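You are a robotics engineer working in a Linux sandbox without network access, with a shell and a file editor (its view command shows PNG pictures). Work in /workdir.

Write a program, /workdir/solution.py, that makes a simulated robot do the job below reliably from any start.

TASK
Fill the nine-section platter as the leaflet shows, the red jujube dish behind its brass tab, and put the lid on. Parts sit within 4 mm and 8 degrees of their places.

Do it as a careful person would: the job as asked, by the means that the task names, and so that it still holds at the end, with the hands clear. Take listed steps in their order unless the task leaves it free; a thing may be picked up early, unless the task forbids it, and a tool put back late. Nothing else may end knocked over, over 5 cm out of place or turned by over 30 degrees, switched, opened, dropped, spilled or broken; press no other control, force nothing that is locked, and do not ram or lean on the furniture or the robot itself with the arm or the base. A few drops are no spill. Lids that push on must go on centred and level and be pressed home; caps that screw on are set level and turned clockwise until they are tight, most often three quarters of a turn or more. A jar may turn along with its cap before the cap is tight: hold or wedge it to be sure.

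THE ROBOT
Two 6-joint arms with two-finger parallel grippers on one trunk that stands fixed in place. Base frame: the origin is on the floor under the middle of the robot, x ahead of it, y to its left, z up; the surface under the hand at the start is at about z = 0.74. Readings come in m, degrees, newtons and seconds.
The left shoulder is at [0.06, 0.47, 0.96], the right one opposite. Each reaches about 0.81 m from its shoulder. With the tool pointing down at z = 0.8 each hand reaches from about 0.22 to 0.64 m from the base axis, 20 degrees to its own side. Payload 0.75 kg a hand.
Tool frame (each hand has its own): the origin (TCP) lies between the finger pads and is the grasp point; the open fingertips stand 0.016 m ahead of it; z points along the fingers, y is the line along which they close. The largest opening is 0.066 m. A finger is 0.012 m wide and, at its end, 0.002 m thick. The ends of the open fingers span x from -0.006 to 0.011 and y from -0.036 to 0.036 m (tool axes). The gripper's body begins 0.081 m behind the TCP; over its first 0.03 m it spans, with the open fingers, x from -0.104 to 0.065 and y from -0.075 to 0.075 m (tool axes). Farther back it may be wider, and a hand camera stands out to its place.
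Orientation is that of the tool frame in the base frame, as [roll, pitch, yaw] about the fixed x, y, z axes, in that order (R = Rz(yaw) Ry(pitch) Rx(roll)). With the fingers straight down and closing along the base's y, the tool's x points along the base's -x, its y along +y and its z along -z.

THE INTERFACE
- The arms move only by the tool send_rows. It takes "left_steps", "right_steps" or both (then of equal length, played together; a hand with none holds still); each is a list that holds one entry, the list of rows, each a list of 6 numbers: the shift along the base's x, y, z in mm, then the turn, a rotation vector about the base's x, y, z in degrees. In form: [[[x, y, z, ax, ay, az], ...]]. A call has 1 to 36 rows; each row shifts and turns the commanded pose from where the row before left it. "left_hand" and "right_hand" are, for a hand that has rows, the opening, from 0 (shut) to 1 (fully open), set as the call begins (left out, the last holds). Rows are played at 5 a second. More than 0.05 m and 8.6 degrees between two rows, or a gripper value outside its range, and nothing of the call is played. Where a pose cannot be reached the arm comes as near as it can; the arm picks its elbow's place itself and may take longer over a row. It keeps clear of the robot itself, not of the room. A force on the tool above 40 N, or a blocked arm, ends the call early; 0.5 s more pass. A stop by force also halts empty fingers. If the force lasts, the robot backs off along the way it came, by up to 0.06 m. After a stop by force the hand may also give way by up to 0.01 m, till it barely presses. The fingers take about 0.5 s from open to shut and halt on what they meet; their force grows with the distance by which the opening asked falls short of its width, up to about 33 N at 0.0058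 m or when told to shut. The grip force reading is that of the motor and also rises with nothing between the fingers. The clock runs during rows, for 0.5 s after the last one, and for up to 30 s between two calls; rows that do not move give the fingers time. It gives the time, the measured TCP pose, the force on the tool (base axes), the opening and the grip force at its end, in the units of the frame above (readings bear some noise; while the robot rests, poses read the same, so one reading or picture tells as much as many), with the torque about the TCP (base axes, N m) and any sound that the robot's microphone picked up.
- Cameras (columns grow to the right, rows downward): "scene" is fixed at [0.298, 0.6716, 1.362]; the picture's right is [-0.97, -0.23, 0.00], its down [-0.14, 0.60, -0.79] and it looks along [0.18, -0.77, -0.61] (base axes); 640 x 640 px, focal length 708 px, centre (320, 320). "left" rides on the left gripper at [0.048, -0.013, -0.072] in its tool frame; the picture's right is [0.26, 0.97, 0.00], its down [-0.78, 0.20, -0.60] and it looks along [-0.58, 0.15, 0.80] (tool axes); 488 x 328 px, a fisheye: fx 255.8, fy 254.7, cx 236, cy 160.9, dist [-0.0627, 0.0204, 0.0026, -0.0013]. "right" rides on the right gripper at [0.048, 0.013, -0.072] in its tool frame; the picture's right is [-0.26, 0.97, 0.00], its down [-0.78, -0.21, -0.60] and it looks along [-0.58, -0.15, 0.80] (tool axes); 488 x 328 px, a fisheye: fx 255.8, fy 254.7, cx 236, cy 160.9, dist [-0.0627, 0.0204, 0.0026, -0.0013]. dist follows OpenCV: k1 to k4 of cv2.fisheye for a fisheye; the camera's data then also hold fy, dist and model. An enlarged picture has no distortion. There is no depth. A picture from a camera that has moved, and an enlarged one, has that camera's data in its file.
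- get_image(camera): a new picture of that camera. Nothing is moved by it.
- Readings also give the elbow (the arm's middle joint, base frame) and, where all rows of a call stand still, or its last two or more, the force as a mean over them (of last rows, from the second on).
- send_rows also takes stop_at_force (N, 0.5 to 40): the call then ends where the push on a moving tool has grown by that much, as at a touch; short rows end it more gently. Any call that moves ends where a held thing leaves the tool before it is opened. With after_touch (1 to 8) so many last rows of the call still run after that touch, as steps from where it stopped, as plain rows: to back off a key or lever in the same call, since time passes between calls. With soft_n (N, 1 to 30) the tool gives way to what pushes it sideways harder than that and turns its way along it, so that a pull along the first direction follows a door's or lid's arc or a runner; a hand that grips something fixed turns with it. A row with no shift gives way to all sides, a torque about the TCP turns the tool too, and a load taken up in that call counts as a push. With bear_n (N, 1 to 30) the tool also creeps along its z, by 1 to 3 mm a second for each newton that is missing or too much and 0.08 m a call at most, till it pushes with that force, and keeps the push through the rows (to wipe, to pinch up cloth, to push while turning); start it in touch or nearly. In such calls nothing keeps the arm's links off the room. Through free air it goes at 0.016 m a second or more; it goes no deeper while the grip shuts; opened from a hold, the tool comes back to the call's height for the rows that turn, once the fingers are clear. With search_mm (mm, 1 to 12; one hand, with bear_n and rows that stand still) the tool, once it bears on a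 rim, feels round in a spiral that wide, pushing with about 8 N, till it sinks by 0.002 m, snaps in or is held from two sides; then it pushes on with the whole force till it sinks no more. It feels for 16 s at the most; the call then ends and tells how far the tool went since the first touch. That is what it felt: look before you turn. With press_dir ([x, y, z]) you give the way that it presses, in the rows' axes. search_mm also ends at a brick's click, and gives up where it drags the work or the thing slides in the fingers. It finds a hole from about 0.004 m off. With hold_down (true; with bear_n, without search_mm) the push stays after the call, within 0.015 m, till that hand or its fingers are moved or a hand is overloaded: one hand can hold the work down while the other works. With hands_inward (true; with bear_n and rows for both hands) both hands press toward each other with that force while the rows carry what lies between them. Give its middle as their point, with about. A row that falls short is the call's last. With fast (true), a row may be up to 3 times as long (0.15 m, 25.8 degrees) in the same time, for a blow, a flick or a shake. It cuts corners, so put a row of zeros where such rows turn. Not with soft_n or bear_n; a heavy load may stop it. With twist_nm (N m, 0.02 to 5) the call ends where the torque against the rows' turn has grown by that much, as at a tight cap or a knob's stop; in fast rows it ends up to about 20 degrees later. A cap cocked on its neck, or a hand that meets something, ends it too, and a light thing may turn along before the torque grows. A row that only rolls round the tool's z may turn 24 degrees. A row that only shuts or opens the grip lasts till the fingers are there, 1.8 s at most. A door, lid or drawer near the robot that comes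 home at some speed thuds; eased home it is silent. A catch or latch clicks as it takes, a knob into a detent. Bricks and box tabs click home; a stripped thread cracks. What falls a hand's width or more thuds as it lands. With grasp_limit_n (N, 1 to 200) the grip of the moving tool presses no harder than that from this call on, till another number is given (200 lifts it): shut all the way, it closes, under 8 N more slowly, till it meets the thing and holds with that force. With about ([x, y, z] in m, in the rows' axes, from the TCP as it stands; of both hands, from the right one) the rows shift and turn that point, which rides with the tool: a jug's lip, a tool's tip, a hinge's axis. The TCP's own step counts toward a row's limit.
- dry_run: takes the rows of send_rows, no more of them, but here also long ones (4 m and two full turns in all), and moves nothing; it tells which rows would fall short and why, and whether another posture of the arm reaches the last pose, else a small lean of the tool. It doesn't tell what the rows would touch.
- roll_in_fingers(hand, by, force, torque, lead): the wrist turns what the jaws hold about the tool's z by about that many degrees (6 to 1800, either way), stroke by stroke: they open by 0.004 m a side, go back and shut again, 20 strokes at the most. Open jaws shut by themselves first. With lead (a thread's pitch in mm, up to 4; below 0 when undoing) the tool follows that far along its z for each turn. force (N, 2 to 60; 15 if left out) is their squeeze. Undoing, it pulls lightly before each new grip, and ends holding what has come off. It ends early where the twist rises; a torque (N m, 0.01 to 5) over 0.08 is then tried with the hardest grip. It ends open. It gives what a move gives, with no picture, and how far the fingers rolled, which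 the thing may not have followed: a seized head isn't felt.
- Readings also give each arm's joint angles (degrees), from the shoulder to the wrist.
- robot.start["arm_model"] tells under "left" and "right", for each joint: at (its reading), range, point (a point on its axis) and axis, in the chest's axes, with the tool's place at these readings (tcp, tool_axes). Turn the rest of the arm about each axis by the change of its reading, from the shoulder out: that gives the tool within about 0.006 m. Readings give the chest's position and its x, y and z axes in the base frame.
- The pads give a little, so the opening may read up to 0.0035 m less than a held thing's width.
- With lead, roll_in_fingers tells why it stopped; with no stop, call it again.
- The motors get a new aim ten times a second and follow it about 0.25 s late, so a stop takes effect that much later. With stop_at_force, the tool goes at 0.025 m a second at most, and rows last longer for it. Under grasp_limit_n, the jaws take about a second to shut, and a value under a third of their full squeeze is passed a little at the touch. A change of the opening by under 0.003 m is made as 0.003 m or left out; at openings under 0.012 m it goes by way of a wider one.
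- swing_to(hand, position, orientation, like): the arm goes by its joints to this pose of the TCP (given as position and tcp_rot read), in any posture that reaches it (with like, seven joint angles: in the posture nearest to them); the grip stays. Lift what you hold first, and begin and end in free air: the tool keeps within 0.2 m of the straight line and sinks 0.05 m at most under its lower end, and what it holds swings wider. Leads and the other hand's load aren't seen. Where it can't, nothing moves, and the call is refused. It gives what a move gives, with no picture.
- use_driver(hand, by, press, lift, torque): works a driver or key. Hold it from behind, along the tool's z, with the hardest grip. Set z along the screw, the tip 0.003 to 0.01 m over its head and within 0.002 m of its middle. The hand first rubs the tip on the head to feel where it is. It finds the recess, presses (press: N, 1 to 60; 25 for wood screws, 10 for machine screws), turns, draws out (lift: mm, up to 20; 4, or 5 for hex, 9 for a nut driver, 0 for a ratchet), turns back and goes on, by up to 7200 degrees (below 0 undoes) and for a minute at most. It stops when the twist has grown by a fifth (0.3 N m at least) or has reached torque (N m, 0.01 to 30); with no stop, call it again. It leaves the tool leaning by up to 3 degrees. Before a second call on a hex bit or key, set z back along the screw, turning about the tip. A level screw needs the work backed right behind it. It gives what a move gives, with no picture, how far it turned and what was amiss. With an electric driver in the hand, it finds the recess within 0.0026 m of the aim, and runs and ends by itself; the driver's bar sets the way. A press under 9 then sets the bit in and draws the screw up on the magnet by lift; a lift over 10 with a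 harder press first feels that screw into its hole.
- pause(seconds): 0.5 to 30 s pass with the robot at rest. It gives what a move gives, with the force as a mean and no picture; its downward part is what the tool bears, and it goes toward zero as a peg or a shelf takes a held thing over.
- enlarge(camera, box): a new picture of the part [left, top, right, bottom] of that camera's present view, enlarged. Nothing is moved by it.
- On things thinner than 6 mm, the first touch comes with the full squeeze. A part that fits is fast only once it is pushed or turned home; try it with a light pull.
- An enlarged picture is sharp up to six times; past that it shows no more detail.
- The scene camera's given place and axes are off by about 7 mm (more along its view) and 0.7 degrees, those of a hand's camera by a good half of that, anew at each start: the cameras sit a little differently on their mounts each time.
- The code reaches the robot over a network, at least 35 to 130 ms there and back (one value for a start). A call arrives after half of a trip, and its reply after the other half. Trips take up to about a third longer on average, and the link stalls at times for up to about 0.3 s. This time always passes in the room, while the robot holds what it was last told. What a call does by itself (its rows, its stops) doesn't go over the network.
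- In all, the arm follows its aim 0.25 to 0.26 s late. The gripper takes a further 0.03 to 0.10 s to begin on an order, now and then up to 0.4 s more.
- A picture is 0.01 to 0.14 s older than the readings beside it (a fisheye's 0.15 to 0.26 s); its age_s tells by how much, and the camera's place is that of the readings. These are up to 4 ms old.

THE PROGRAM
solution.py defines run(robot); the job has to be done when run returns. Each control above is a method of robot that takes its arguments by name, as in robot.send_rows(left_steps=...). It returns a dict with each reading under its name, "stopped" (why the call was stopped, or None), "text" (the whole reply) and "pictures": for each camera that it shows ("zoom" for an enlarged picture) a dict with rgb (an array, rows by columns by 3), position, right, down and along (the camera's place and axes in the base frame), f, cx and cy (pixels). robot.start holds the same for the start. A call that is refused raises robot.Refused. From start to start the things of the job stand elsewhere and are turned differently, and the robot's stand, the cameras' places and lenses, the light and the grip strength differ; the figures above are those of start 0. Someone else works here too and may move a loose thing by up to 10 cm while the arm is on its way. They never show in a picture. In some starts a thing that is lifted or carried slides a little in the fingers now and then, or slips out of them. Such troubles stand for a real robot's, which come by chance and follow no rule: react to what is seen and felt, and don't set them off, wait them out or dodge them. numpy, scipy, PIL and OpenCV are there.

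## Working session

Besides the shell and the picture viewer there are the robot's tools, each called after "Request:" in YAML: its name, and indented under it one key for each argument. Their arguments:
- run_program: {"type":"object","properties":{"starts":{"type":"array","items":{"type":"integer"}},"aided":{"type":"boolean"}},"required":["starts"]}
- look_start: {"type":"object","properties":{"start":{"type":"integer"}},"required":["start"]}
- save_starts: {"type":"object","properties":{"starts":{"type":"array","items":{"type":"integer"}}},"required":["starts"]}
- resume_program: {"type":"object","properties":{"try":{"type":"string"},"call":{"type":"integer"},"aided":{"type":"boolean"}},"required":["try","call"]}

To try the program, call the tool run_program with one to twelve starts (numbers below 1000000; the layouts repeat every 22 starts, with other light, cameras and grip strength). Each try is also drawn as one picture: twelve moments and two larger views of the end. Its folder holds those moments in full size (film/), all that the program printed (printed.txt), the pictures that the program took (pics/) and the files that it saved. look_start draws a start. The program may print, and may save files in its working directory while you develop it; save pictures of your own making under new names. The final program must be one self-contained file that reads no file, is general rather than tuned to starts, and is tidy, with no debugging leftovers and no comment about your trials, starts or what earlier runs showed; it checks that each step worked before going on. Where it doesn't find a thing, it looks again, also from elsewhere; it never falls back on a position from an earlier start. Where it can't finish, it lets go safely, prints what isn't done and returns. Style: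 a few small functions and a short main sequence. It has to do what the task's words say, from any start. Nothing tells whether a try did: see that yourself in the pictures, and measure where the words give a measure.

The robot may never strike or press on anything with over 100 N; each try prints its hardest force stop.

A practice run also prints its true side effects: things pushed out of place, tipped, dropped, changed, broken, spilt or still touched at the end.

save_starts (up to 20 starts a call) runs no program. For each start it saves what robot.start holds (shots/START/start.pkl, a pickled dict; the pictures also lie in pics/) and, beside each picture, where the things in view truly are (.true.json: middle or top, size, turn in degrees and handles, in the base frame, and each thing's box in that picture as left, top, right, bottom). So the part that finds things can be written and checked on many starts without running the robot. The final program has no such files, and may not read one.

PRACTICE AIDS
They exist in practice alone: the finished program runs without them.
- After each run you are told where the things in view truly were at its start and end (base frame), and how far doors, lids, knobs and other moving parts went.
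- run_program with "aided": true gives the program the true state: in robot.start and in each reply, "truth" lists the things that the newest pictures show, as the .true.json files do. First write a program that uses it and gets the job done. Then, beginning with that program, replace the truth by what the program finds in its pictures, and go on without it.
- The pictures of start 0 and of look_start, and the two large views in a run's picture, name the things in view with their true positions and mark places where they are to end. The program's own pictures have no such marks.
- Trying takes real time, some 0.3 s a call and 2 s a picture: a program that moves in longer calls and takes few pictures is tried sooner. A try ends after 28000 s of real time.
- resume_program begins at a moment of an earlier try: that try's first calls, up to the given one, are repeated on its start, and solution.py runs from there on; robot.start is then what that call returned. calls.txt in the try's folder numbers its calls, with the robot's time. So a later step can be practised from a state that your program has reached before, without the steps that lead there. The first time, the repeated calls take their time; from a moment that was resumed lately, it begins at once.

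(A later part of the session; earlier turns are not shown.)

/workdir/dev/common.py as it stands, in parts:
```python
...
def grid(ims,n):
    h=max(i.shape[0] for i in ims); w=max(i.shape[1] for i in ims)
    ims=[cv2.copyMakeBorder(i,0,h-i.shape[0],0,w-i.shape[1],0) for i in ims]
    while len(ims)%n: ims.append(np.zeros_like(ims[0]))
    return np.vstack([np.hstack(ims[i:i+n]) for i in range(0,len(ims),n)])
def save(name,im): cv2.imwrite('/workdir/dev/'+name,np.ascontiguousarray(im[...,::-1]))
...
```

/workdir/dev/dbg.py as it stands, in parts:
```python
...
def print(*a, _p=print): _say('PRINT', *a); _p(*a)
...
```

View /workdir/runs/018_start101/film.png

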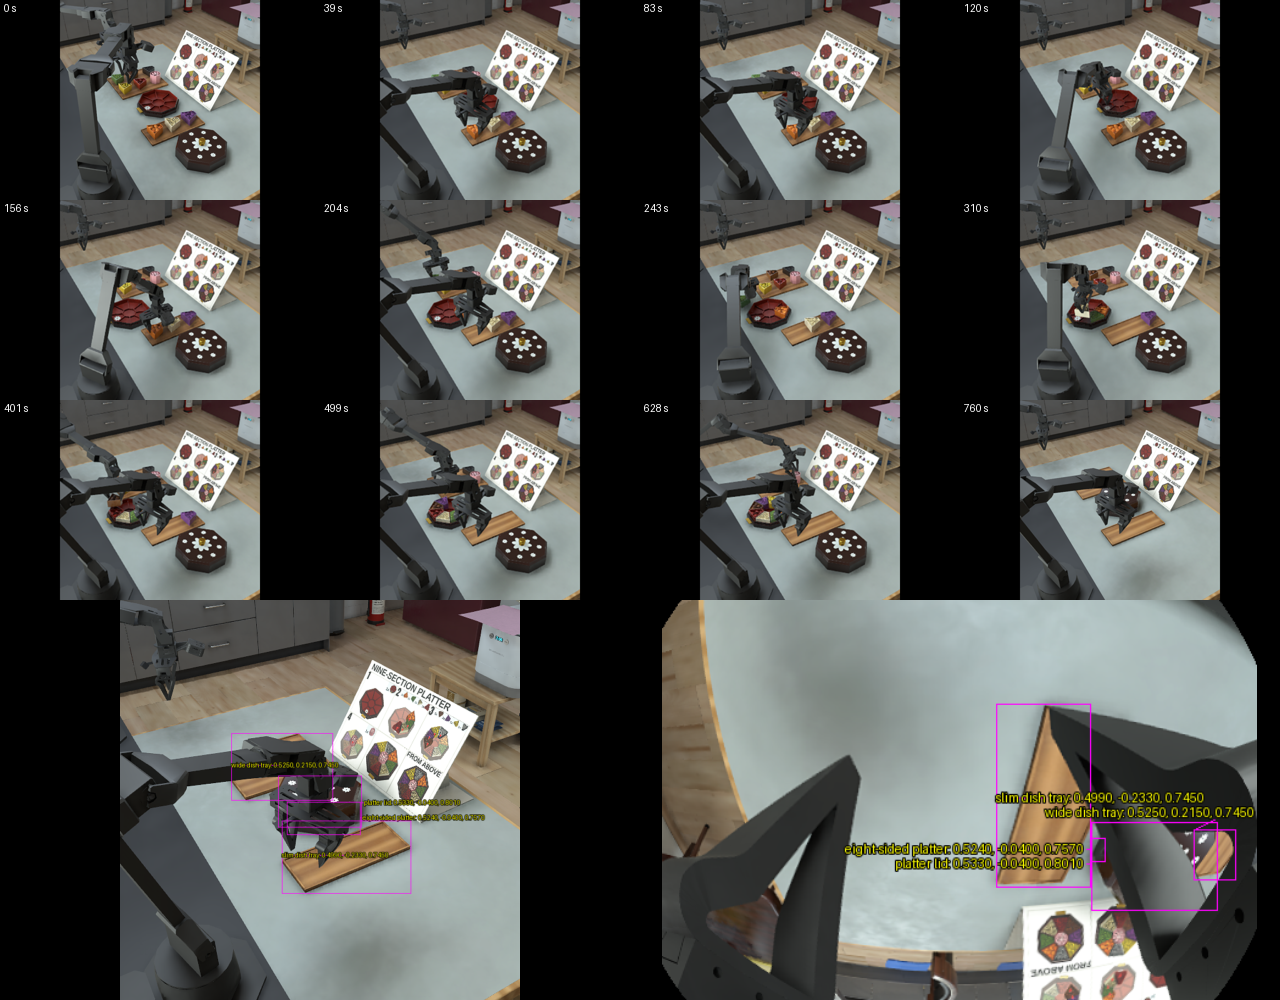

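```bash
cd /workdir; ls runs/018_start101 runs/018_start101/film | head -40; cat runs/018_start101/printed.txt | head
```

```text
runs/018_start101:
calls.txt
film
film.png
pics
printed.txt
solution.py

runs/018_start101/film:
00_0s.png
01_39s.png
02_83s.png
03_120s.png
04_156s.png
05_204s.png
06_243s.png
07_310s.png
08_401s.png
09_499s.png
10_628s.png
11_760s.png
```

Request:
run_program:
  starts: [102,103,104,105,106,107,108,109,110,111,112]
  aided: false

```text
start 102: the program ran to its end; ended at 2743 s after 473 calls; force stops 0; side effects: none; picture: runs/019_start102/film.png
truly, at the start (base frame, m): eight-sided platter middle [0.568, 0.007, 0.757], turned -91.0 degrees; jujube dish middle [0.585, 0.204, 0.767], turned -84.0 degrees; pine nut dish middle [0.579, -0.175, 0.767], turned -93.0 degrees; pumpkin seed dish middle [0.486, 0.309, 0.767], turned -85.0 degrees; persimmon dish middle [0.485, -0.176, 0.767], turned -86.0 degrees; black bean dish middle [0.674, 0.318, 0.767], turned -91.0 degrees; ginkgo dish middle [0.491, 0.199, 0.767], turned -85.0 degrees; sweet potato dish middle [0.673, -0.174, 0.767], turned -86.0 degrees; chestnut dish middle [0.58, 0.314, 0.767], turned -91.0 degrees; rice sweet dish middle [0.679, 0.208, 0.775], turned -85.0 degrees; platter lid middle [0.599, -0.369, 0.779], turned -86.0 degrees; slim dish tray middle [0.579, -0.175, 0.745], turned -89.0 degrees; wide dish tray middle [0.583, 0.259, 0.745], turned -87.0 degrees
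truly, at the end (base frame, m): eight-sided platter middle [0.357, 0.005, 0.757], turned -92.0 degrees; jujube dish middle [0.301, 0.008, 0.769], turned -92.0 degrees; persimmon dish middle [0.408, -0.042, 0.769], turned 43.0 degrees; black bean dish middle [0.428, 0.003, 0.769], turned 88.0 degrees; ginkgo dish middle [0.411, 0.048, 0.769], turned 133.0 degrees; chestnut dish middle [0.32, 0.051, 0.769], turned -137.0 degrees; rice sweet dish middle [0.364, 0.005, 0.777], turned 178.0 degrees; platter lid middle [0.365, 0.006, 0.801], turned 89.0 degrees; wide dish tray middle [0.583, 0.259, 0.745], turned -87.0 degrees; slim dish tray middle [0.579, -0.175, 0.745], turned -89.0 degrees
Trying again: the platter is not where it should be.
Trying again: the platter is nowhere to be seen.
Trying again: the platter is nowhere to be seen.
Trying again: the platter is nowhere to be seen.
Given up: the platter is nowhere to be seen. Not in place: lid.

start 103: the program ran to its end; ended at 882 s after 330 calls; force stops 0; side effects: none; picture: runs/019_start103/film.png
truly, at the start (base frame, m): eight-sided platter middle [0.54, -0.035, 0.757], turned -92.0 degrees; jujube dish middle [0.526, 0.137, 0.767], turned -135.0 degrees; pine nut dish middle [0.509, -0.231, 0.767], turned -88.0 degrees; pumpkin seed dish middle [0.431, 0.27, 0.767], turned -88.0 degrees; persimmon dish middle [0.416, -0.241, 0.767], turned -81.0 degrees; black bean dish middle [0.619, 0.27, 0.767], turned -94.0 degrees; ginkgo dish middle [0.431, 0.16, 0.767], turned -88.0 degrees; sweet potato dish middle [0.603, -0.22, 0.767], turned -81.0 degrees; chestnut dish middle [0.525, 0.27, 0.767], turned -94.0 degrees; rice sweet dish middle [0.634, 0.161, 0.775], turned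 -107.0 degrees; platter lid middle [0.52, -0.425, 0.779], turned -90.0 degrees; wide dish tray middle [0.525, 0.215, 0.745], turned -90.0 degrees; slim dish tray middle [0.509, -0.231, 0.745], turned -84.0 degrees
truly, at the end (base frame, m): eight-sided platter middle [0.543, -0.034, 0.757], turned -90.0 degrees; jujube dish middle [0.487, -0.034, 0.769], turned -90.0 degrees; pine nut dish middle [0.505, -0.079, 0.769], turned -45.0 degrees; pumpkin seed dish middle [0.549, -0.098, 0.769], turned 0.0 degrees; persimmon dish middle [0.594, -0.079, 0.769], turned 45.0 degrees; black bean dish middle [0.613, -0.034, 0.769], turned 90.0 degrees; ginkgo dish middle [0.595, 0.011, 0.769], turned 135.0 degrees; sweet potato dish middle [0.549, 0.03, 0.769], turned -180.0 degrees; chestnut dish middle [0.505, 0.01, 0.769], turned -135.0 degrees; rice sweet dish middle [0.55, -0.034, 0.777], turned -135.0 degrees; platter lid middle [0.552, -0.035, 0.801], turned 90.0 degrees; slim dish tray middle [0.509, -0.231, 0.745], turned -84.0 degrees; wide dish tray middle [0.525, 0.215, 0.745], turned -90.0 degrees
Trying again: no way to reach the pine nut.

start 104: the program ran to its end; ended at 1175 s after 457 calls; force stops 0; side effects: none; picture: runs/019_start104/film.png
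truly, at the start (base frame, m): eight-sided platter middle [0.539, -0.032, 0.757], turned -89.0 degrees; jujube dish middle [0.531, 0.164, 0.767], turned -89.0 degrees; pine nut dish middle [0.514, -0.226, 0.767], turned -89.0 degrees; pumpkin seed dish middle [0.441, 0.278, 0.767], turned -90.0 degrees; persimmon dish middle [0.421, -0.235, 0.767], turned -82.0 degrees; black bean dish middle [0.629, 0.271, 0.767], turned -96.0 degrees; ginkgo dish middle [0.437, 0.168, 0.767], turned -90.0 degrees; sweet potato dish middle [0.608, -0.218, 0.767], turned -82.0 degrees; chestnut dish middle [0.535, 0.274, 0.767], turned -96.0 degrees; rice sweet dish middle [0.625, 0.161, 0.775], turned -90.0 degrees; platter lid middle [0.545, -0.421, 0.779], turned -92.0 degrees; wide dish tray middle [0.533, 0.219, 0.745], turned -92.0 degrees; slim dish tray middle [0.514, -0.226, 0.745], turned -85.0 degrees
truly, at the end (base frame, m): eight-sided platter middle [0.351, -0.033, 0.757], turned -88.0 degrees; jujube dish middle [0.295, -0.034, 0.769], turned -88.0 degrees; pine nut dish middle [0.315, -0.079, 0.769], turned -43.0 degrees; pumpkin seed dish middle [0.361, -0.095, 0.769], turned 2.0 degrees; persimmon dish middle [0.405, -0.076, 0.769], turned 46.0 degrees; black bean dish middle [0.422, -0.03, 0.769], turned 92.0 degrees; ginkgo dish middle [0.402, 0.014, 0.769], turned 136.0 degrees; sweet potato dish middle [0.357, 0.031, 0.769], turned -178.0 degrees; chestnut dish middle [0.313, 0.012, 0.769], turned -133.0 degrees; rice sweet dish middle [0.661, 0.205, 0.779], turned -55.0 degrees; platter lid middle [0.545, -0.421, 0.779], turned -92.0 degrees; slim dish tray middle [0.514, -0.226, 0.745], turned -85.0 degrees; wide dish tray middle [0.533, 0.219, 0.745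], turned -92.0 degrees
Trying again: the left arm stopped: stopped in row 16 (left hand): the held thing left the tool; the commanded pose is now the measured one.
Trying again: the left arm stopped: stopped in row 6 (left hand): the held thing left the tool; the commanded pose is now the measured one.
Trying again: the rice sweet is nowhere to be seen.
Trying again: the rice sweet is nowhere to be seen.
Trying again: the rice sweet is nowhere to be seen.
Trying again: the rice sweet is nowhere to be seen.
Given up: the rice sweet is nowhere to be seen. Not in place: lid, rice sweet.

start 105: the program ran to its end; ended at 933 s after 392 calls; force stops 0; side effects: none; picture: runs/019_start105/film.png
truly, at the start (base frame, m): eight-sided platter middle [0.575, 0.001, 0.757], turned -91.0 degrees; jujube dish middle [0.58, 0.201, 0.767], turned -85.0 degrees; pine nut dish middle [0.559, -0.187, 0.767], turned -90.0 degrees; pumpkin seed dish middle [0.481, 0.307, 0.767], turned -86.0 degrees; persimmon dish middle [0.465, -0.193, 0.767], turned -83.0 degrees; black bean dish middle [0.669, 0.315, 0.767], turned -92.0 degrees; ginkgo dish middle [0.486, 0.197, 0.767], turned -86.0 degrees; sweet potato dish middle [0.652, -0.181, 0.767], turned -83.0 degrees; chestnut dish middle [0.575, 0.311, 0.767], turned -92.0 degrees; rice sweet dish middle [0.674, 0.205, 0.775], turned -86.0 degrees; platter lid middle [0.57, -0.377, 0.779], turned -89.0 degrees
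truly, at the end (base frame, m): eight-sided platter middle [0.579, -0.007, 0.757], turned -91.0 degrees; jujube dish middle [0.54, -0.05, 0.769], turned -46.0 degrees; pumpkin seed dish middle [0.63, -0.053, 0.769], turned 44.0 degrees; black bean dish middle [0.632, 0.036, 0.769], turned 134.0 degrees; chestnut dish middle [0.523, -0.006, 0.769], turned -91.0 degrees; rice sweet dish middle [0.586, -0.007, 0.777], turned 179.0 degrees; platter lid middle [0.588, -0.008, 0.801], turned 134.0 degrees; wide dish tray middle [0.578, 0.256, 0.745], turned -88.0 degrees; slim dish tray middle [0.559, -0.186, 0.745], turned -86.0 degrees
Trying again: the left arm stopped: stopped in row 11 (left hand): the held thing left the tool; the commanded pose is now the measured one.
Trying again: the right arm stopped: stopped in row 5 (right hand): the held thing left the tool; the commanded pose is now the measured one.
Trying again: the right arm stopped: stopped in row 9 (right hand): the held thing left the tool; the commanded pose is now the measured one.

start 106: the program ran to its end; ended at 880 s after 416 calls; force stops 0; side effects: none; picture: runs/019_start106/film.png
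truly, at the start (base frame, m): eight-sided platter middle [0.52, -0.05, 0.757], turned -91.0 degrees; jujube dish middle [0.524, 0.149, 0.767], turned -89.0 degrees; pine nut dish middle [0.513, -0.238, 0.767], turned -97.0 degrees; pumpkin seed dish middle [0.434, 0.262, 0.767], turned -90.0 degrees; persimmon dish middle [0.419, -0.233, 0.767], turned -90.0 degrees; black bean dish middle [0.621, 0.256, 0.767], turned -96.0 degrees; ginkgo dish middle [0.43, 0.152, 0.767], turned -90.0 degrees; sweet potato dish middle [0.607, -0.243, 0.767], turned -90.0 degrees; chestnut dish middle [0.528, 0.259, 0.767], turned -96.0 degrees; rice sweet dish middle [0.618, 0.146, 0.775], turned -90.0 degrees; platter lid middle [0.52, -0.425, 0.779], turned -90.0 degrees; slim dish tray middle [0.513, -0.238, 0.745], turned -93.0 degrees; wide dish tray middle [0.526, 0.204, 0.745], turned -92.0 degrees
truly, at the end (base frame, m): eight-sided platter middle [0.53, -0.046, 0.757], turned -89.0 degrees; jujube dish middle [0.475, -0.048, 0.769], turned -89.0 degrees; pine nut dish middle [0.493, -0.092, 0.769], turned -44.0 degrees; pumpkin seed dish middle [0.538, -0.11, 0.769], turned 1.0 degrees; persimmon dish middle [0.583, -0.091, 0.769], turned 46.0 degrees; black bean dish middle [0.6, -0.046, 0.769], turned 91.0 degrees; ginkgo dish middle [0.581, 0.0, 0.769], turned 136.0 degrees; chestnut dish middle [0.492, -0.003, 0.769], turned -133.0 degrees; rice sweet dish middle [0.537, -0.047, 0.777], turned -134.0 degrees; platter lid middle [0.539, -0.047, 0.801], turned 136.0 degrees; slim dish tray middle [0.513, -0.238, 0.745], turned -93.0 degrees; wide dish tray middle [0.526, 0.204, 0.745], turned -92.0 degrees
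Trying again: the right arm stopped: stopped in row 6 (right hand): the held thing left the tool; the commanded pose is now the measured one.
Trying again: the right hand does not get there.

start 107: the program ran to its end; ended at 725 s after 322 calls; force stops 0; side effects: none; picture: runs/019_start107/film.png
truly, at the start (base frame, m): eight-sided platter middle [0.56, 0.01, 0.757], turned -90.0 degrees; jujube dish middle [0.59, 0.203, 0.767], turned -84.0 degrees; pine nut dish middle [0.563, -0.171, 0.767], turned -93.0 degrees; pumpkin seed dish middle [0.491, 0.309, 0.767], turned -85.0 degrees; persimmon dish middle [0.469, -0.174, 0.767], turned -86.0 degrees; black bean dish middle [0.679, 0.318, 0.767], turned -91.0 degrees; ginkgo dish middle [0.496, 0.199, 0.767], turned -85.0 degrees; sweet potato dish middle [0.657, -0.169, 0.767], turned -86.0 degrees; chestnut dish middle [0.585, 0.313, 0.767], turned -91.0 degrees; rice sweet dish middle [0.684, 0.208, 0.775], turned -85.0 degrees; platter lid middle [0.568, -0.378, 0.779], turned -78.0 degrees; slim dish tray middle [0.563, -0.171, 0.745], turned -89.0 degrees; wide dish tray middle [0.587, 0.258, 0.745], turned -87.0 degrees
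truly, at the end (base frame, m): eight-sided platter middle [0.563, 0.009, 0.757], turned -91.0 degrees; jujube dish middle [0.507, 0.01, 0.769], turned -91.0 degrees; pumpkin seed dish middle [0.569, -0.054, 0.769], turned -1.0 degrees; persimmon dish middle [0.614, -0.036, 0.769], turned 44.0 degrees; black bean dish middle [0.633, 0.009, 0.769], turned 90.0 degrees; ginkgo dish middle [0.615, 0.054, 0.769], turned 134.0 degrees; chestnut dish middle [0.525, 0.054, 0.769], turned -136.0 degrees; rice sweet dish middle [0.57, 0.01, 0.777], turned -136.0 degrees; platter lid middle [0.572, 0.009, 0.801], turned 89.0 degrees; wide dish tray middle [0.588, 0.258, 0.745], turned -87.0 degrees; slim dish tray middle [0.563, -0.171, 0.745], turned -89.0 degrees
Trying again: the rice sweet is not where it should be.

start 108: the program ran to its end; ended at 1113 s after 425 calls; force stops 0; side effects: none; picture: runs/019_start108/film.png
truly, at the start (base frame, m): eight-sided platter middle [0.51, -0.09, 0.757], turned -90.0 degrees; jujube dish middle [0.533, 0.108, 0.767], turned -84.0 degrees; pine nut dish middle [0.537, -0.275, 0.767], turned -97.0 degrees; pumpkin seed dish middle [0.433, 0.213, 0.767], turned -85.0 degrees; persimmon dish middle [0.443, -0.271, 0.767], turned -90.0 degrees; black bean dish middle [0.621, 0.223, 0.767], turned -91.0 degrees; ginkgo dish middle [0.439, 0.103, 0.767], turned -85.0 degrees; sweet potato dish middle [0.631, -0.279, 0.767], turned -90.0 degrees; chestnut dish middle [0.527, 0.218, 0.767], turned -91.0 degrees; rice sweet dish middle [0.627, 0.113, 0.775], turned -85.0 degrees; platter lid middle [0.519, -0.47, 0.779], turned -97.0 degrees; slim dish tray middle [0.537, -0.275, 0.745], turned -93.0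 degrees; wide dish tray middle [0.53, 0.163, 0.745], turned -87.0 degrees
truly, at the end (base frame, m): eight-sided platter middle [0.351, -0.088, 0.757], turned -90.0 degrees; jujube dish middle [0.297, -0.089, 0.769], turned -90.0 degrees; pine nut dish middle [0.315, -0.132, 0.769], turned -45.0 degrees; pumpkin seed dish middle [0.358, -0.152, 0.769], turned 0.0 degrees; persimmon dish middle [0.404, -0.133, 0.769], turned 45.0 degrees; black bean dish middle [0.621, 0.223, 0.767], turned -91.0 degrees; ginkgo dish middle [0.448, 0.104, 0.767], turned -93.0 degrees; sweet potato dish middle [0.36, -0.026, 0.769], turned 180.0 degrees; chestnut dish middle [0.314, -0.043, 0.769], turned -135.0 degrees; rice sweet dish middle [0.627, 0.113, 0.775], turned -85.0 degrees; platter lid middle [0.519, -0.47, 0.779], turned -97.0 degrees; slim dish tray middle [0.537, -0.275, 0.745], turned -92.0 degrees; wide dish tray middle [0.53, 0.163, 0.745], turned -87.0 degrees
Trying again: the pumpkin seed is not where it should be.
Trying again: the right arm stopped: stopped in row 5 (right hand): the held thing left the tool; the commanded pose is now the measured one.
Trying again: the right arm stopped: stopped in row 5 (right hand): the held thing left the tool; the commanded pose is now the measured one.
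Trying again: the platter is not where it should be.
Trying again: the platter is not where it should be.
Trying again: the left arm stopped: stopped in row 8 (left hand): the held thing left the tool; the commanded pose is now the measured one.
Trying again: the platter is not where it should be.
Trying again: the platter is not where it should be.
Given up: the platter is not where it should be. Not in place: lid, rice sweet, ginkgo, black bean.

start 109: the program ran to its end; ended at 1285 s after 298 calls; force stops 0; side effects: none; picture: runs/019_start109/film.png
truly, at the start (base frame, m): eight-sided platter middle [0.522, -0.084, 0.757], turned -89.0 degrees; jujube dish middle [0.525, 0.11, 0.767], turned -87.0 degrees; pine nut dish middle [0.526, -0.269, 0.767], turned -93.0 degrees; pumpkin seed dish middle [0.431, 0.22, 0.767], turned -88.0 degrees; persimmon dish middle [0.432, -0.271, 0.767], turned -86.0 degrees; black bean dish middle [0.619, 0.22, 0.767], turned -94.0 degrees; ginkgo dish middle [0.431, 0.11, 0.767], turned -88.0 degrees; sweet potato dish middle [0.62, -0.267, 0.767], turned -86.0 degrees; chestnut dish middle [0.525, 0.22, 0.767], turned -94.0 degrees; rice sweet dish middle [0.619, 0.11, 0.775], turned -88.0 degrees; platter lid middle [0.524, -0.465, 0.779], turned -94.0 degrees; wide dish tray middle [0.525, 0.165, 0.745], turned -90.0 degrees; slim dish tray middle [0.526, -0.269, 0.745], turned -89.0 degrees
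truly, at the end (base frame, m): eight-sided platter middle [0.354, -0.069, 0.757], turned -95.0 degrees; jujube dish middle [0.525, 0.11, 0.767], turned -87.0 degrees; pine nut dish middle [0.525, -0.269, 0.767], turned -93.0 degrees; pumpkin seed dish middle [0.219, 0.052, 0.76], turned -156.0 degrees; persimmon dish middle [0.403, -0.119, 0.769], turned 40.0 degrees; black bean dish middle [0.619, 0.22, 0.767], turned -94.0 degrees; ginkgo dish middle [0.431, 0.11, 0.767], turned -88.0 degrees; sweet potato dish middle [0.619, -0.267, 0.767], turned -86.0 degrees; chestnut dish middle [0.525, 0.22, 0.767], turned -94.0 degrees; rice sweet dish middle [0.619, 0.11, 0.775], turned -88.0 degrees; platter lid middle [0.524, -0.465, 0.779], turned -94.0 degrees; slim dish tray middle [0.525, -0.269, 0.745], turned -89.0 degrees; wide dish tray middle [0.525, 0.165, 0.745], turned -90.0 degrees
Trying again: the platter is not where it should be.
Trying again: the right arm stopped: stopped in row 6 (right hand): the held thing left the tool; the commanded pose is now the measured one.
Trying again: the pumpkin seed is nowhere to be seen.
Trying again: the pumpkin seed is nowhere to be seen.
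Trying again: the pumpkin seed is nowhere to be seen.
Trying again: the pumpkin seed is nowhere to be seen.
Trying again: no way to reach the pumpkin seed.
Given up: the pumpkin seed is nowhere to be seen. Not in place: lid, rice sweet, pine nut, jujube, sweet potato, ginkgo, black bean, chestnut, pumpkin seed.

start 110: the program ran to its end; ended at 918 s after 367 calls; force stops 0; side effects: none; picture: runs/019_start110/film.png
truly, at the start (base frame, m): eight-sided platter middle [0.534, -0.045, 0.757], turned -87.0 degrees; jujube dish middle [0.525, 0.16, 0.767], turned -87.0 degrees; pine nut dish middle [0.539, -0.239, 0.767], turned -96.0 degrees; pumpkin seed dish middle [0.431, 0.27, 0.767], turned -88.0 degrees; persimmon dish middle [0.445, -0.235, 0.767], turned -89.0 degrees; black bean dish middle [0.619, 0.27, 0.767], turned -94.0 degrees; ginkgo dish middle [0.437, 0.14, 0.767], turned 100.0 degrees; sweet potato dish middle [0.633, -0.243, 0.767], turned -89.0 degrees; chestnut dish middle [0.525, 0.27, 0.767], turned -94.0 degrees; rice sweet dish middle [0.608, 0.149, 0.775], turned 152.0 degrees; platter lid middle [0.52, -0.425, 0.779], turned -90.0 degrees; slim dish tray middle [0.539, -0.239, 0.745], turned -92.0 degrees; wide dish tray middle [0.525, 0.215, 0.745], turned -90.0 degrees
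truly, at the end (base frame, m): eight-sided platter middle [0.543, -0.05, 0.757], turned -86.0 degrees; jujube dish middle [0.488, -0.053, 0.769], turned -86.0 degrees; pumpkin seed dish middle [0.554, -0.113, 0.769], turned 4.0 degrees; persimmon dish middle [0.598, -0.092, 0.769], turned 49.0 degrees; black bean dish middle [0.614, -0.045, 0.769], turned 93.0 degrees; ginkgo dish middle [0.592, -0.002, 0.769], turned 139.0 degrees; sweet potato dish middle [0.547, 0.013, 0.769], turned -176.0 degrees; chestnut dish middle [0.503, -0.007, 0.769], turned -131.0 degrees; rice sweet dish middle [0.551, -0.05, 0.777], turned 139.0 degrees; platter lid middle [0.553, -0.05, 0.801], turned 94.0 degrees; wide dish tray middle [0.525, 0.215, 0.745], turned -90.0 degrees; slim dish tray middle [0.539, -0.239, 0.745], turned -92.0 degrees
Trying again: no way to reach the pumpkin seed.
Trying again: the left arm stopped: stopped in row 6 (left hand): the held thing left the tool; the commanded pose is now the measured one.
Trying again: the left arm stopped: stopped in row 18 (left hand): the held thing left the tool; the commanded pose is now the measured one.

start 111: the program ran to its end; ended at 676 s after 308 calls; force stops 0; side effects: none; picture: runs/019_start111/film.png
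truly, at the start (base frame, m): eight-sided platter middle [0.533, -0.035, 0.757], turned -95.0 degrees; jujube dish middle [0.525, 0.16, 0.767], turned -87.0 degrees; pine nut dish middle [0.525, -0.23, 0.767], turned -94.0 degrees; pumpkin seed dish middle [0.431, 0.27, 0.767], turned -88.0 degrees; persimmon dish middle [0.431, -0.23, 0.767], turned -87.0 degrees; black bean dish middle [0.619, 0.27, 0.767], turned -94.0 degrees; ginkgo dish middle [0.431, 0.16, 0.767], turned -88.0 degrees; sweet potato dish middle [0.619, -0.23, 0.767], turned -87.0 degrees; chestnut dish middle [0.525, 0.27, 0.767], turned -94.0 degrees; rice sweet dish middle [0.619, 0.16, 0.775], turned -88.0 degrees; platter lid middle [0.528, -0.412, 0.779], turned -87.0 degrees; slim dish tray middle [0.525, -0.23, 0.745], turned -90.0 degrees; wide dish tray middle [0.525, 0.215, 0.745], turned -90.0 degrees
truly, at the end (base frame, m): eight-sided platter middle [0.537, -0.037, 0.757], turned -95.0 degrees; jujube dish middle [0.482, -0.031, 0.769], turned -95.0 degrees; pine nut dish middle [0.496, -0.078, 0.769], turned -50.0 degrees; pumpkin seed dish middle [0.538, -0.101, 0.769], turned -5.0 degrees; persimmon dish middle [0.585, -0.087, 0.769], turned 40.0 degrees; black bean dish middle [0.607, -0.044, 0.769], turned 85.0 degrees; ginkgo dish middle [0.593, 0.002, 0.769], turned 130.0 degrees; chestnut dish middle [0.503, 0.011, 0.769], turned -140.0 degrees; rice sweet dish middle [0.544, -0.038, 0.777], turned -50.0 degrees; platter lid middle [0.546, -0.038, 0.801], turned 85.0 degrees; wide dish tray middle [0.525, 0.215, 0.745], turned -90.0 degrees; slim dish tray middle [0.525, -0.23, 0.745], turned -90.0 degrees

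start 112: the program ran to its end; ended at 754 s after 335 calls; force stops 0; side effects: none; picture: runs/019_start112/film.png
truly, at the start (base frame, m): eight-sided platter middle [0.523, -0.088, 0.757], turned -90.0 degrees; jujube dish middle [0.516, 0.105, 0.767], turned -89.0 degrees; pine nut dish middle [0.51, -0.273, 0.767], turned -93.0 degrees; pumpkin seed dish middle [0.426, 0.219, 0.767], turned -90.0 degrees; persimmon dish middle [0.416, -0.274, 0.767], turned -86.0 degrees; black bean dish middle [0.614, 0.212, 0.767], turned -96.0 degrees; ginkgo dish middle [0.422, 0.109, 0.767], turned -90.0 degrees; sweet potato dish middle [0.604, -0.271, 0.767], turned -86.0 degrees; chestnut dish middle [0.52, 0.215, 0.767], turned -96.0 degrees; rice sweet dish middle [0.61, 0.102, 0.775], turned -90.0 degrees; platter lid middle [0.516, -0.467, 0.779], turned -92.0 degrees; slim dish tray middle [0.51, -0.273, 0.745], turned -89.0 degrees
truly, at the end (base frame, m): eight-sided platter middle [0.527, -0.085, 0.757], turned -89.0 degrees; jujube dish middle [0.471, -0.087, 0.769], turned -89.0 degrees; pumpkin seed dish middle [0.535, -0.148, 0.769], turned 1.0 degrees; black bean dish middle [0.597, -0.084, 0.769], turned 91.0 degrees; ginkgo dish middle [0.578, -0.038, 0.769], turned 136.0 degrees; chestnut dish middle [0.488, -0.041, 0.769], turned -134.0 degrees; rice sweet dish middle [0.534, -0.085, 0.777], turned -133.0 degrees; platter lid middle [0.536, -0.085, 0.801], turned 91.0 degrees; slim dish tray middle [0.51, -0.273, 0.745], turned -89.0 degrees; wide dish tray middle [0.518, 0.16, 0.745], turned -92.0 degrees
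Trying again: the right arm stopped: stopped in row 6 (right hand): the held thing left the tool; the commanded pose is now the measured one.
```

```bash
cd /workdir; head -c 1500 runs/019_start105/calls.txt; echo; ls runs/019_start105/pics | head -12; ls runs/019_start105/pics | wc -l; cat dev/dbg.py; cat dev/resume_head.py; cat dev/show.py; ls dev
```

```text
1 4.8 s send_rows
2 4.9 s enlarge
3 11.0 s send_rows
4 11.1 s enlarge
5 15.3 s send_rows
6 20.1 s send_rows
7 20.2 s enlarge
8 25.6 s send_rows
9 25.7 s enlarge
10 35.0 s send_rows
11 39.8 s send_rows
12 39.9 s enlarge
13 47.8 s send_rows
14 52.0 s send_rows
15 52.1 s enlarge
16 58.6 s send_rows
17 58.7 s enlarge
18 64.1 s send_rows
19 67.5 s send_rows
20 67.5 s enlarge
21 73.4 s send_rows
22 73.5 s enlarge
23 75.8 s send_rows
24 77.8 s send_rows
25 79.9 s send_rows
26 82.9 s send_rows
27 86.3 s send_rows
28 89.3 s send_rows
29 91.5 s send_rows
30 93.5 s send_rows
31 95.3 s send_rows
32 95.4 s enlarge
33 101.8 s send_rows
34 106.2 s send_rows
35 106.2 s enlarge
36 109.0 s send_rows
37 109.1 s enlarge
38 112.0 s send_rows
39 113.4 s send_rows
40 114.8 s send_rows
41 116.5 s send_rows
42 118.5 s send_rows
43 118.6 s enlarge
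44 127.6 s send_rows
45 129.2 s send_rows
46 129.3 s enlarge
47 132.3 s send_rows
48 132.4 s enlarge
49 135.2 s send_rows
50 135.3 s enlarge
51 138.5 s send_rows
52 138.6 s enlarge
53 142.7 s send_rows
54 144.9 s send_rows
55 145.0 s enlarge
56 153.7 s send_rows
57 157.5 s send_rows
58 157.5 s enlarge
59 160.6 s send_rows
60 160.7 s enlarge
61 164.0 s send_rows
62 165.8 s send_rows
63 167.8 s send_rows
64 167.8 s enlarge
65 171.8 s send_rows
66 173.4 s send_rows
67 174.8 s send_rows
68 176.3 s send_rows
69 178.3 s send_rows
70 180.7 s send_rows
71 184.9 s send_rows
72 185.0 s enlarge
73 217.4 s send_rows
74 217.5 s enlarge
75 224.0 s send_rows
76 224.1 s enl
000_left.json
000_left.png
000_right.json
000_right.png
000_scene.json
000_scene.png
002_zoom.json
002_zoom.png
005_zoom.json
005_zoom.png
009_zoom.json
009_zoom.png
250


# ==== development log
import pickle as _pk, time as _time, traceback as _tb
np.set_printoptions(precision=1, suppress=True, linewidth=200)
_LOG, _CALLS, _ST = [], [], {'n': 0, 'pic': -1, 'truth': {}}
def _say(*a): _LOG.append(f"[{_ST['n']} p{_ST['pic']}] " + ' '.join(str(x) for x in a))
def _deg(d): return d * np.repeat([1, 180 / np.pi], 3)
class _Robot:
    def __init__(s, r): s.r, s.start, s.Refused = r, r.start, r.Refused
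    def __getattr__(s, k):
        def f(**kw):
            out = getattr(s.r, k)(**kw); _ST['n'] += 1; _ST['pic'] += k == 'enlarge'
            _CALLS.append((k, kw, out))
            if k == 'enlarge' and out.get('truth'): _ST['truth'] = {t['name']: t for t in out['truth']}
            if 'out of reach' in out.get('text', ''): _say('REACH', out['text'].split('can: ')[1][:110])
            if out.get('stopped'): _say('STOPPED', out['stopped'])
            for w in ('thud', 'sound', 'click'):
                if k != 'enlarge' and w in out.get('text', ''): _say('SOUND', [l for l in out['text'].split('\n') if w in l]); break
            return out
        return f
def _wrap(owner, name, before=None, after=None):
    f = owner[name] if isinstance(owner, dict) else getattr(owner, name)
    def g(*a, **k):
        if before: before(*a, **k)
        r = f(*a, **k)
        if after: after(r, *a, **k)
        return r
    owner.__setitem__(name, g) if isinstance(owner, dict) else setattr(owner, name, g)
def _true(t):
    x = next((v for k, v in _ST['truth'].items() if (t.name + ' dish' == k or k == {'platter': 'eight-sided platter', 'lid': 'platter lid'}.get(t.name))), None)
    if x is None or t.pose is None: return ''
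    c = carried(t.pose, np.array([[8 * (t.name == 'platter'), 0, 17 if t.name == 'platter' else t.shape.height / 2]]))[0] - 1000 * np.array(x['centre'])
    p = 360 / t.shape.symmetry; dy = (np.degrees(np.arctan2(t.pose[1, 0], t.pose[0, 0])) - x['yaw'] + 90 + p / 2) % p - p / 2
    return f"err{c}{dy:.0f}" + (f" TILT{x['tilt']}" if x['tilt'] else '')
_SHOTS = []
def _looked(r, sc, arm, sub=None):
    v, seen = r
    _SHOTS.append((_ST['pic'], v.camera.copy(), [(t.name, t.pose.copy(), t in seen) for t in sc.known()], sc.platter.shape.edges, sc.platter.shape.solids))
    _say('look', arm.side, ' '.join(_ST.pop('fits', [])), '|', *[f"{t.name[:4]} {_true(t)}" for t in dict.fromkeys(seen) if t is _ST.get('thing') or t is sc.platter])
def _fitted(r, v, shape, *a): _ST['prev'] = _ST.get('last'); _ST['last'] = r
def _confirmed(r, sc, arm, v, t, start, share): _ST.setdefault('fits', []).append(f"{'' if r else '!'}{t.name[:4]}:{_ST['last'].share:.2f}/{_ST['last'].score:.0f}")
def _moved(r, arm, *goals, **k): _say('  move', arm.side, 'miss', _deg(difference(arm.tool(), goals[-1])), 'F', np.array(_CALLS[-1][2][arm.side + '_force']), f'w{arm.opening:.1f}')
def _planned(r, sc, t):
    _ST['thing'] = t; g = r[1]
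    _say('PLAN', t.name, r[0].side, 'at', t.pose[:3, 3], f"turn {np.degrees(np.arctan2(-g[0,1],g[1,1])):.0f} lean {np.degrees(np.arcsin(g[2,0]*-1)):.0f}", 'seat' if r[3] else f'spot {r[2][:2,3]}', f'tilt{np.degrees(np.arccos(min(t.pose[2,2],1))):.0f}')
def _rel(sc, t): return _deg(sc.seating(t)[1])
_wrap(Scene, 'look', after=_looked); _wrap(View, 'best_fit', after=_fitted); _wrap(Scene, 'confirm', after=_confirmed); _wrap(Arm, 'move', after=_moved)
_wrap(Arm, 'hand', after=lambda r, arm, o: _say('  hand', o, f'w{arm.opening:.1f}', _CALLS[-1][2][arm.side + '_grasp_force']))
_wrap(Scene, 'discover', after=lambda r, sc, a, v, sh, *f: _say('discover' + '-tilt' * len(f), *_ST.pop('fits', []), 'missing', len(sc.missing())))
_wrap(Scene, 'recover', after=lambda r, sc, a, v, t: _say('recover', *_ST.pop('fits', []), 'missing', len(sc.missing())))
_wrap(Scene, 'survey', before=lambda sc: _ST.update(m=sc.missing()), after=lambda r, sc: _ST['m'] and _say('SURVEY', *[f"{t.name[:4]}{t.pose[:3,3]}" for t in _ST['m']], *[np.degrees(a.offsets) for a in sc.arms]))
_wrap(globals(), 'plan', after=_planned)
_wrap(globals(), 'pick', after=lambda r, sc, arm, t, g: _say('PICKED', t.name, 'grip', _deg(difference(inv(arm.grip), g))))
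_wrap(globals(), 'seat', after=lambda r, sc, arm, t, tg: _say('PLACED', t.name, _rel(sc, t)))
_wrap(Scene, 'seated', after=lambda r, sc, t: None if norm(_rel(sc, t)[:2]) > 30 else _say('  seated', r, _rel(sc, t)))
def print(*a, _p=print): _say('PRINT', *a); _p(*a)
_wrap(globals(), 'slide', after=lambda r, sc, goal: _say('SLID', goal, sc.platter.pose[:3, 3]))
_wrap(Scene, 'examine', after=lambda r, sc, v, t, e: _ST.setdefault('fits', []).append(f"EX{'' if r else '!'}:{_ST['prev'].share:.2f}/{_ST['prev'].score:.0f}{_ST['last'].score - _ST['prev'].score:+.0f},t{np.degrees(np.arccos(min(t.pose[2,2],1))):.0f}"))
_run = run
def run(robot):
    t0 = _time.process_time()
    try: _run(_Robot(robot))
    except Exception as e: _say('EXC', _tb.format_exc()); print('EXC', repr(e))
    print('calls', _ST['n'], 'pics', _ST['pic'] + 1, 'cpu', round(_time.process_time() - t0))
    open('log.txt', 'w').write('\n'.join(_LOG) + '\n'); _pk.dump((robot.start, _CALLS, _SHOTS), open('log.pkl', 'wb'))
# practice only: rebuild the program's state by replaying a logged try up to a call, then go on live
_SRC, _UPTO = '%s', %d
class _Replay:
    def __init__(s, live):
        s.start, s.C, _ = _pk.load(open(_SRC, 'rb')); s.live, s.Refused, s.n = live, live.Refused, 0
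    def __getattr__(s, k):
        def f(**kw):
            if s.n < _UPTO:
                kk, _, out = s.C[s.n]; s.n += 1
                assert kk == k, ('replay differs at', s.n)
                return out
            return getattr(s.live, k)(**kw)
        return f
_run2 = run
def run(robot): _run2(_Replay(robot))
import sys,pickle
sys.path.insert(0,'/workdir/dev')
from core import *
import common
def shape_of(n): return {'platter':PLATTER,'lid':LID,'rice sweet':RICE}.get(n,WEDGE)
def show(run,ids,n=3,scale=1.0,marks=True):
    start,calls,shots=pickle.load(open(f'/workdir/runs/{run}/log.pkl','rb')); P=[c[2]['pictures']['zoom'] for c in calls if c[0]=='enlarge']; sh={s[0]:s for s in shots}; ims=[]
    for i in ids:
        v=View(P[i]); im=cv2.resize((255*(P[i]['rgb']/255.)**0.7).astype(np.uint8),None,fx=scale,fy=scale,interpolation=cv2.INTER_CUBIC)
        if i in sh and marks:
            if len(sh[i])>3: PLATTER.edges,PLATTER.solids=sh[i][3:]
            v.camera=sh[i][1]; B=[(shape_of(t[0]),t[1]) for t in sh[i][2]]
            for nm,T,ok in sh[i][2]:
                X,d=v.pieces(carried(T,shape_of(nm).edges),B,8); k=v.local(X)[:,2]>5
                for a,b in zip(v.pixels(X[k]-d[k]*.2),v.pixels(X[k]+d[k]*.2)):
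                    cv2.line(im,tuple((((a+.5)*scale-.5)*16).astype(int).tolist()),tuple((((b+.5)*scale-.5)*16).astype(int).tolist()),(0,255,255) if ok else (255,0,255),1,cv2.LINE_AA,4)
        cv2.putText(im,str(i),(5,int(480*scale)),0,.6,(255,255,0),2); ims.append(im)
    common.save('a.png',common.grid(ims,n))
if __name__=='__main__': show(sys.argv[1],[int(x) for x in sys.argv[2].split(',')],int(sys.argv[3]) if len(sys.argv)>3 else 3,float(sys.argv[4]) if len(sys.argv)>4 else 1.0,len(sys.argv)<6)
G.json
a.png
b.png
build.sh
common.py
core.py
core_keep.py
dbg.py
disc.pkl
eng.py
fits.pkl
fr.py
geo1.py
kin.py
lidtop.npy
m_a.png
m_b.png
m_c.png
m_d.png
mont.py
mount.pkl
o1
o2
old
p1_base.py
p2_arm.py
p3_view.py
p4_scene.py
p5_job.py
resume_head.py
show.py
slips.py
sub.py
summ.py
t1.py
t10.py
t11.py
t12.py
t13.py
t14.py
t15.py
t16.py
t17.py
t18.py
t19.py
t2.py
t20.py
t21.py
t22.py
t23.py
t24.py
t25.py
t26.py
t27.py
t28.py
t29.py
t3.py
t30.py
t31.py
t32.py
t33.py
t34.py
t35.py
t36.py
t4.py
t5.py
t6.py
t7.py
t8.py
t9.py
```

View /workdir/runs/019_start105/film.png

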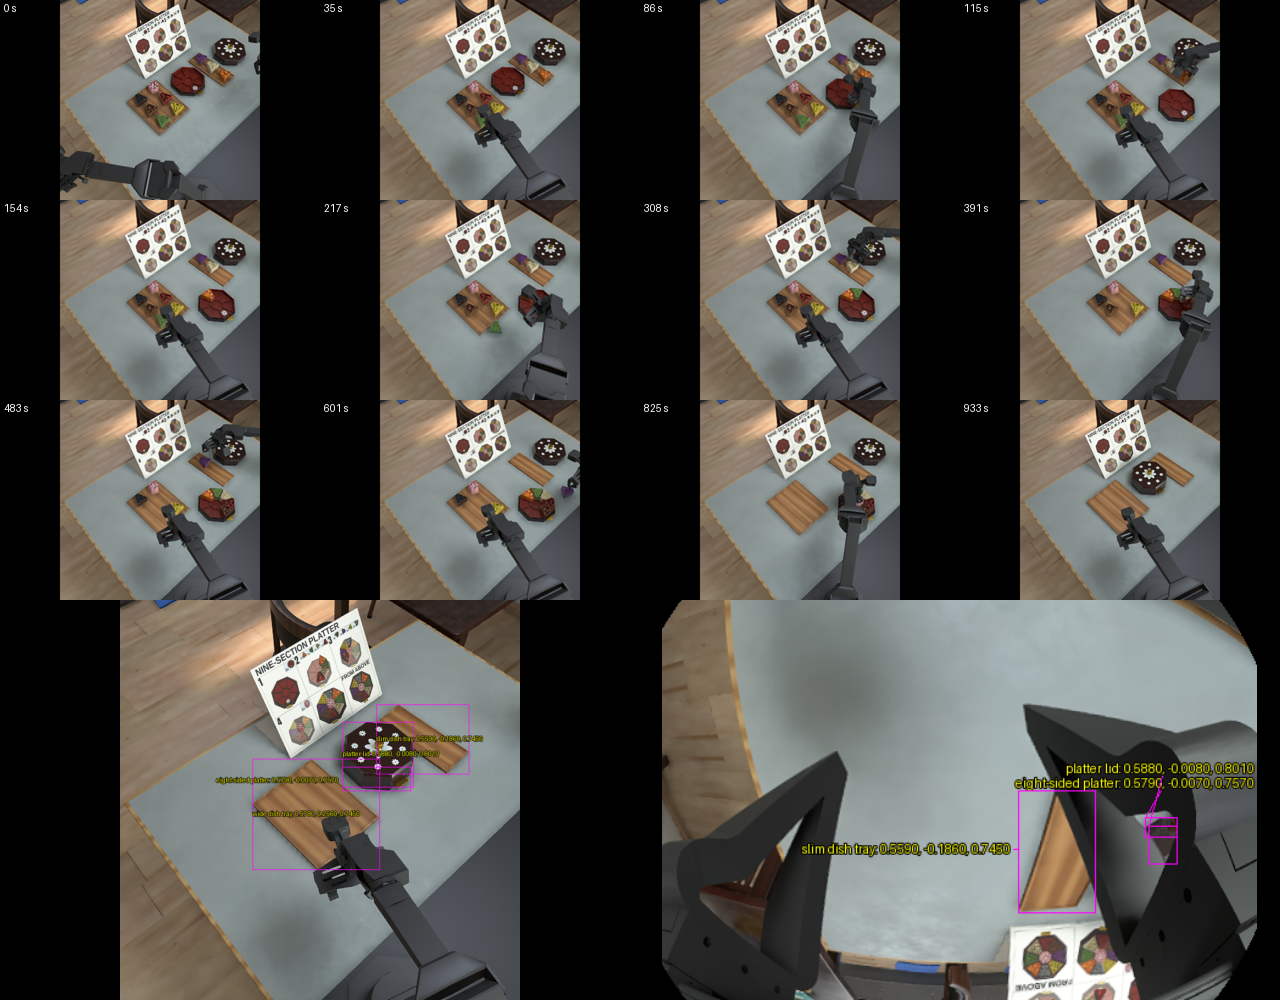

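```bash
cd /workdir/dev; cat common.py | head -40; cat > pv.py <<'EOF'
import sys,glob,cv2,numpy as np
sys.path.insert(0,'/workdir/dev')
import common
from PIL import Image
def files(run): return sorted(glob.glob(f'/workdir/runs/{run}/pics/*_zoom.png'))
if __name__=='__main__':
    F=files(sys.argv[1]); print(len(F)); n=int(sys.argv[3]) if len(sys.argv)>3 else 3; s=float(sys.argv[4]) if len(sys.argv)>4 else 1
    ids=[]
    for x in sys.argv[2].split(','):
        if ':' in x: a,b=x.split(':'); ids+=list(range(int(a),int(b)))
        else: ids.append(int(x))
    ims=[]
    for i in ids:
        im=cv2.resize(np.array(Image.open(F[i]).convert('RGB')),None,fx=s,fy=s,interpolation=cv2.INTER_AREA if s<1 else cv2.INTER_CUBIC); cv2.putText(im,str(i%len(F)),(5,20),0,.6,(255,255,0),2); ims.append(im)
    common.save('a.png',common.grid(ims,n))
EOF
python pv.py 019_start105 2:8 3 0.9; cat ../runs/019_start105/pics/009_zoom.json
```

```text
import pickle, json, numpy as np, cv2
def S(i): return pickle.load(open(f'/workdir/shots/{i}/start.pkl','rb'))
def truth(i):
    t={}
    for j in (i,i%22,i%22+22):
        try:
            for c in ('scene','left','right'):
                for x in json.load(open(f'/workdir/shots/{j}/pics/000_{c}.true.json'))['things']: t.setdefault(x['name'],x)
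        except FileNotFoundError: pass
    return t
def loadpic(path):
    p=json.load(open(path[:-4]+'.json'))
    for k in ('position','right','down','along','dist'):
        if k in p: p[k]=np.array(p[k])
    p['rgb']=cv2.imread(path)[...,::-1].copy()
    return p
def proj(p,X):
    R=np.stack([p['right'],p['down'],p['along']],1)
    c=(np.asarray(X,float)-p['position'])@R
    if 'dist' in p:
        r=np.hypot(c[...,0],c[...,1]); th=np.arctan2(r,c[...,2]); k=p['dist']
        d=th*(1+th**2*(k[0]+th**2*(k[1]+th**2*(k[2]+th**2*k[3]))))/np.maximum(r,1e-9)
        return np.stack([p['cx']+p['f']*d*c[...,0],p['cy']+p['fy']*d*c[...,1]],-1)
    return np.stack([p['cx']+p['f']*c[...,0]/c[...,2],p['cy']+p['f']*c[...,1]/c[...,2]],-1)
def topview(p,z=0.74,x=(0.0,0.95),y=(-0.65,0.55),res=0.003):
    xs=np.arange(x[1],x[0],-res); ys=np.arange(y[1],y[0],-res)
    X=np.stack(np.broadcast_arrays(xs[:,None],ys[None,:],z),-1)
    uv=proj(p,X).astype(np.float32)
    return cv2.remap(p['rgb'],uv[...,0],uv[...,1],cv2.INTER_LINEAR)
def grid(ims,n):
    h=max(i.shape[0] for i in ims); w=max(i.shape[1] for i in ims)
    ims=[cv2.copyMakeBorder(i,0,h-i.shape[0],0,w-i.shape[1],0) for i in ims]
    while len(ims)%n: ims.append(np.zeros_like(ims[0]))
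    return np.vstack([np.hstack(ims[i:i+n]) for i in range(0,len(ims),n)])
def save(name,im): cv2.imwrite('/workdir/dev/'+name,np.ascontiguousarray(im[...,::-1]))
def undist(p,f=247.1,c=243.5,n=488):
    """fisheye picture -> pinhole picture like an enlarged one"""
    if 'dist' not in p: return p
    u,v=np.meshgrid(np.arange(n),np.arange(n)); d=np.stack([(u-c)/f,(v-c)/f,np.ones_like(u,float)],-1)
    R=np.stack([p['right'],p['down'],p['along']],1)
122
{"position": [0.3868, -0.0412, 1.0313], "right": [0.2522, 0.9657, 0.0612], "down": [0.584, -0.2024, 0.7862], "along": [0.7716, -0.1625, -0.615], "f": 247.1, "cx": 243.8, "cy": 236.7, "age_s": 0.212}
```

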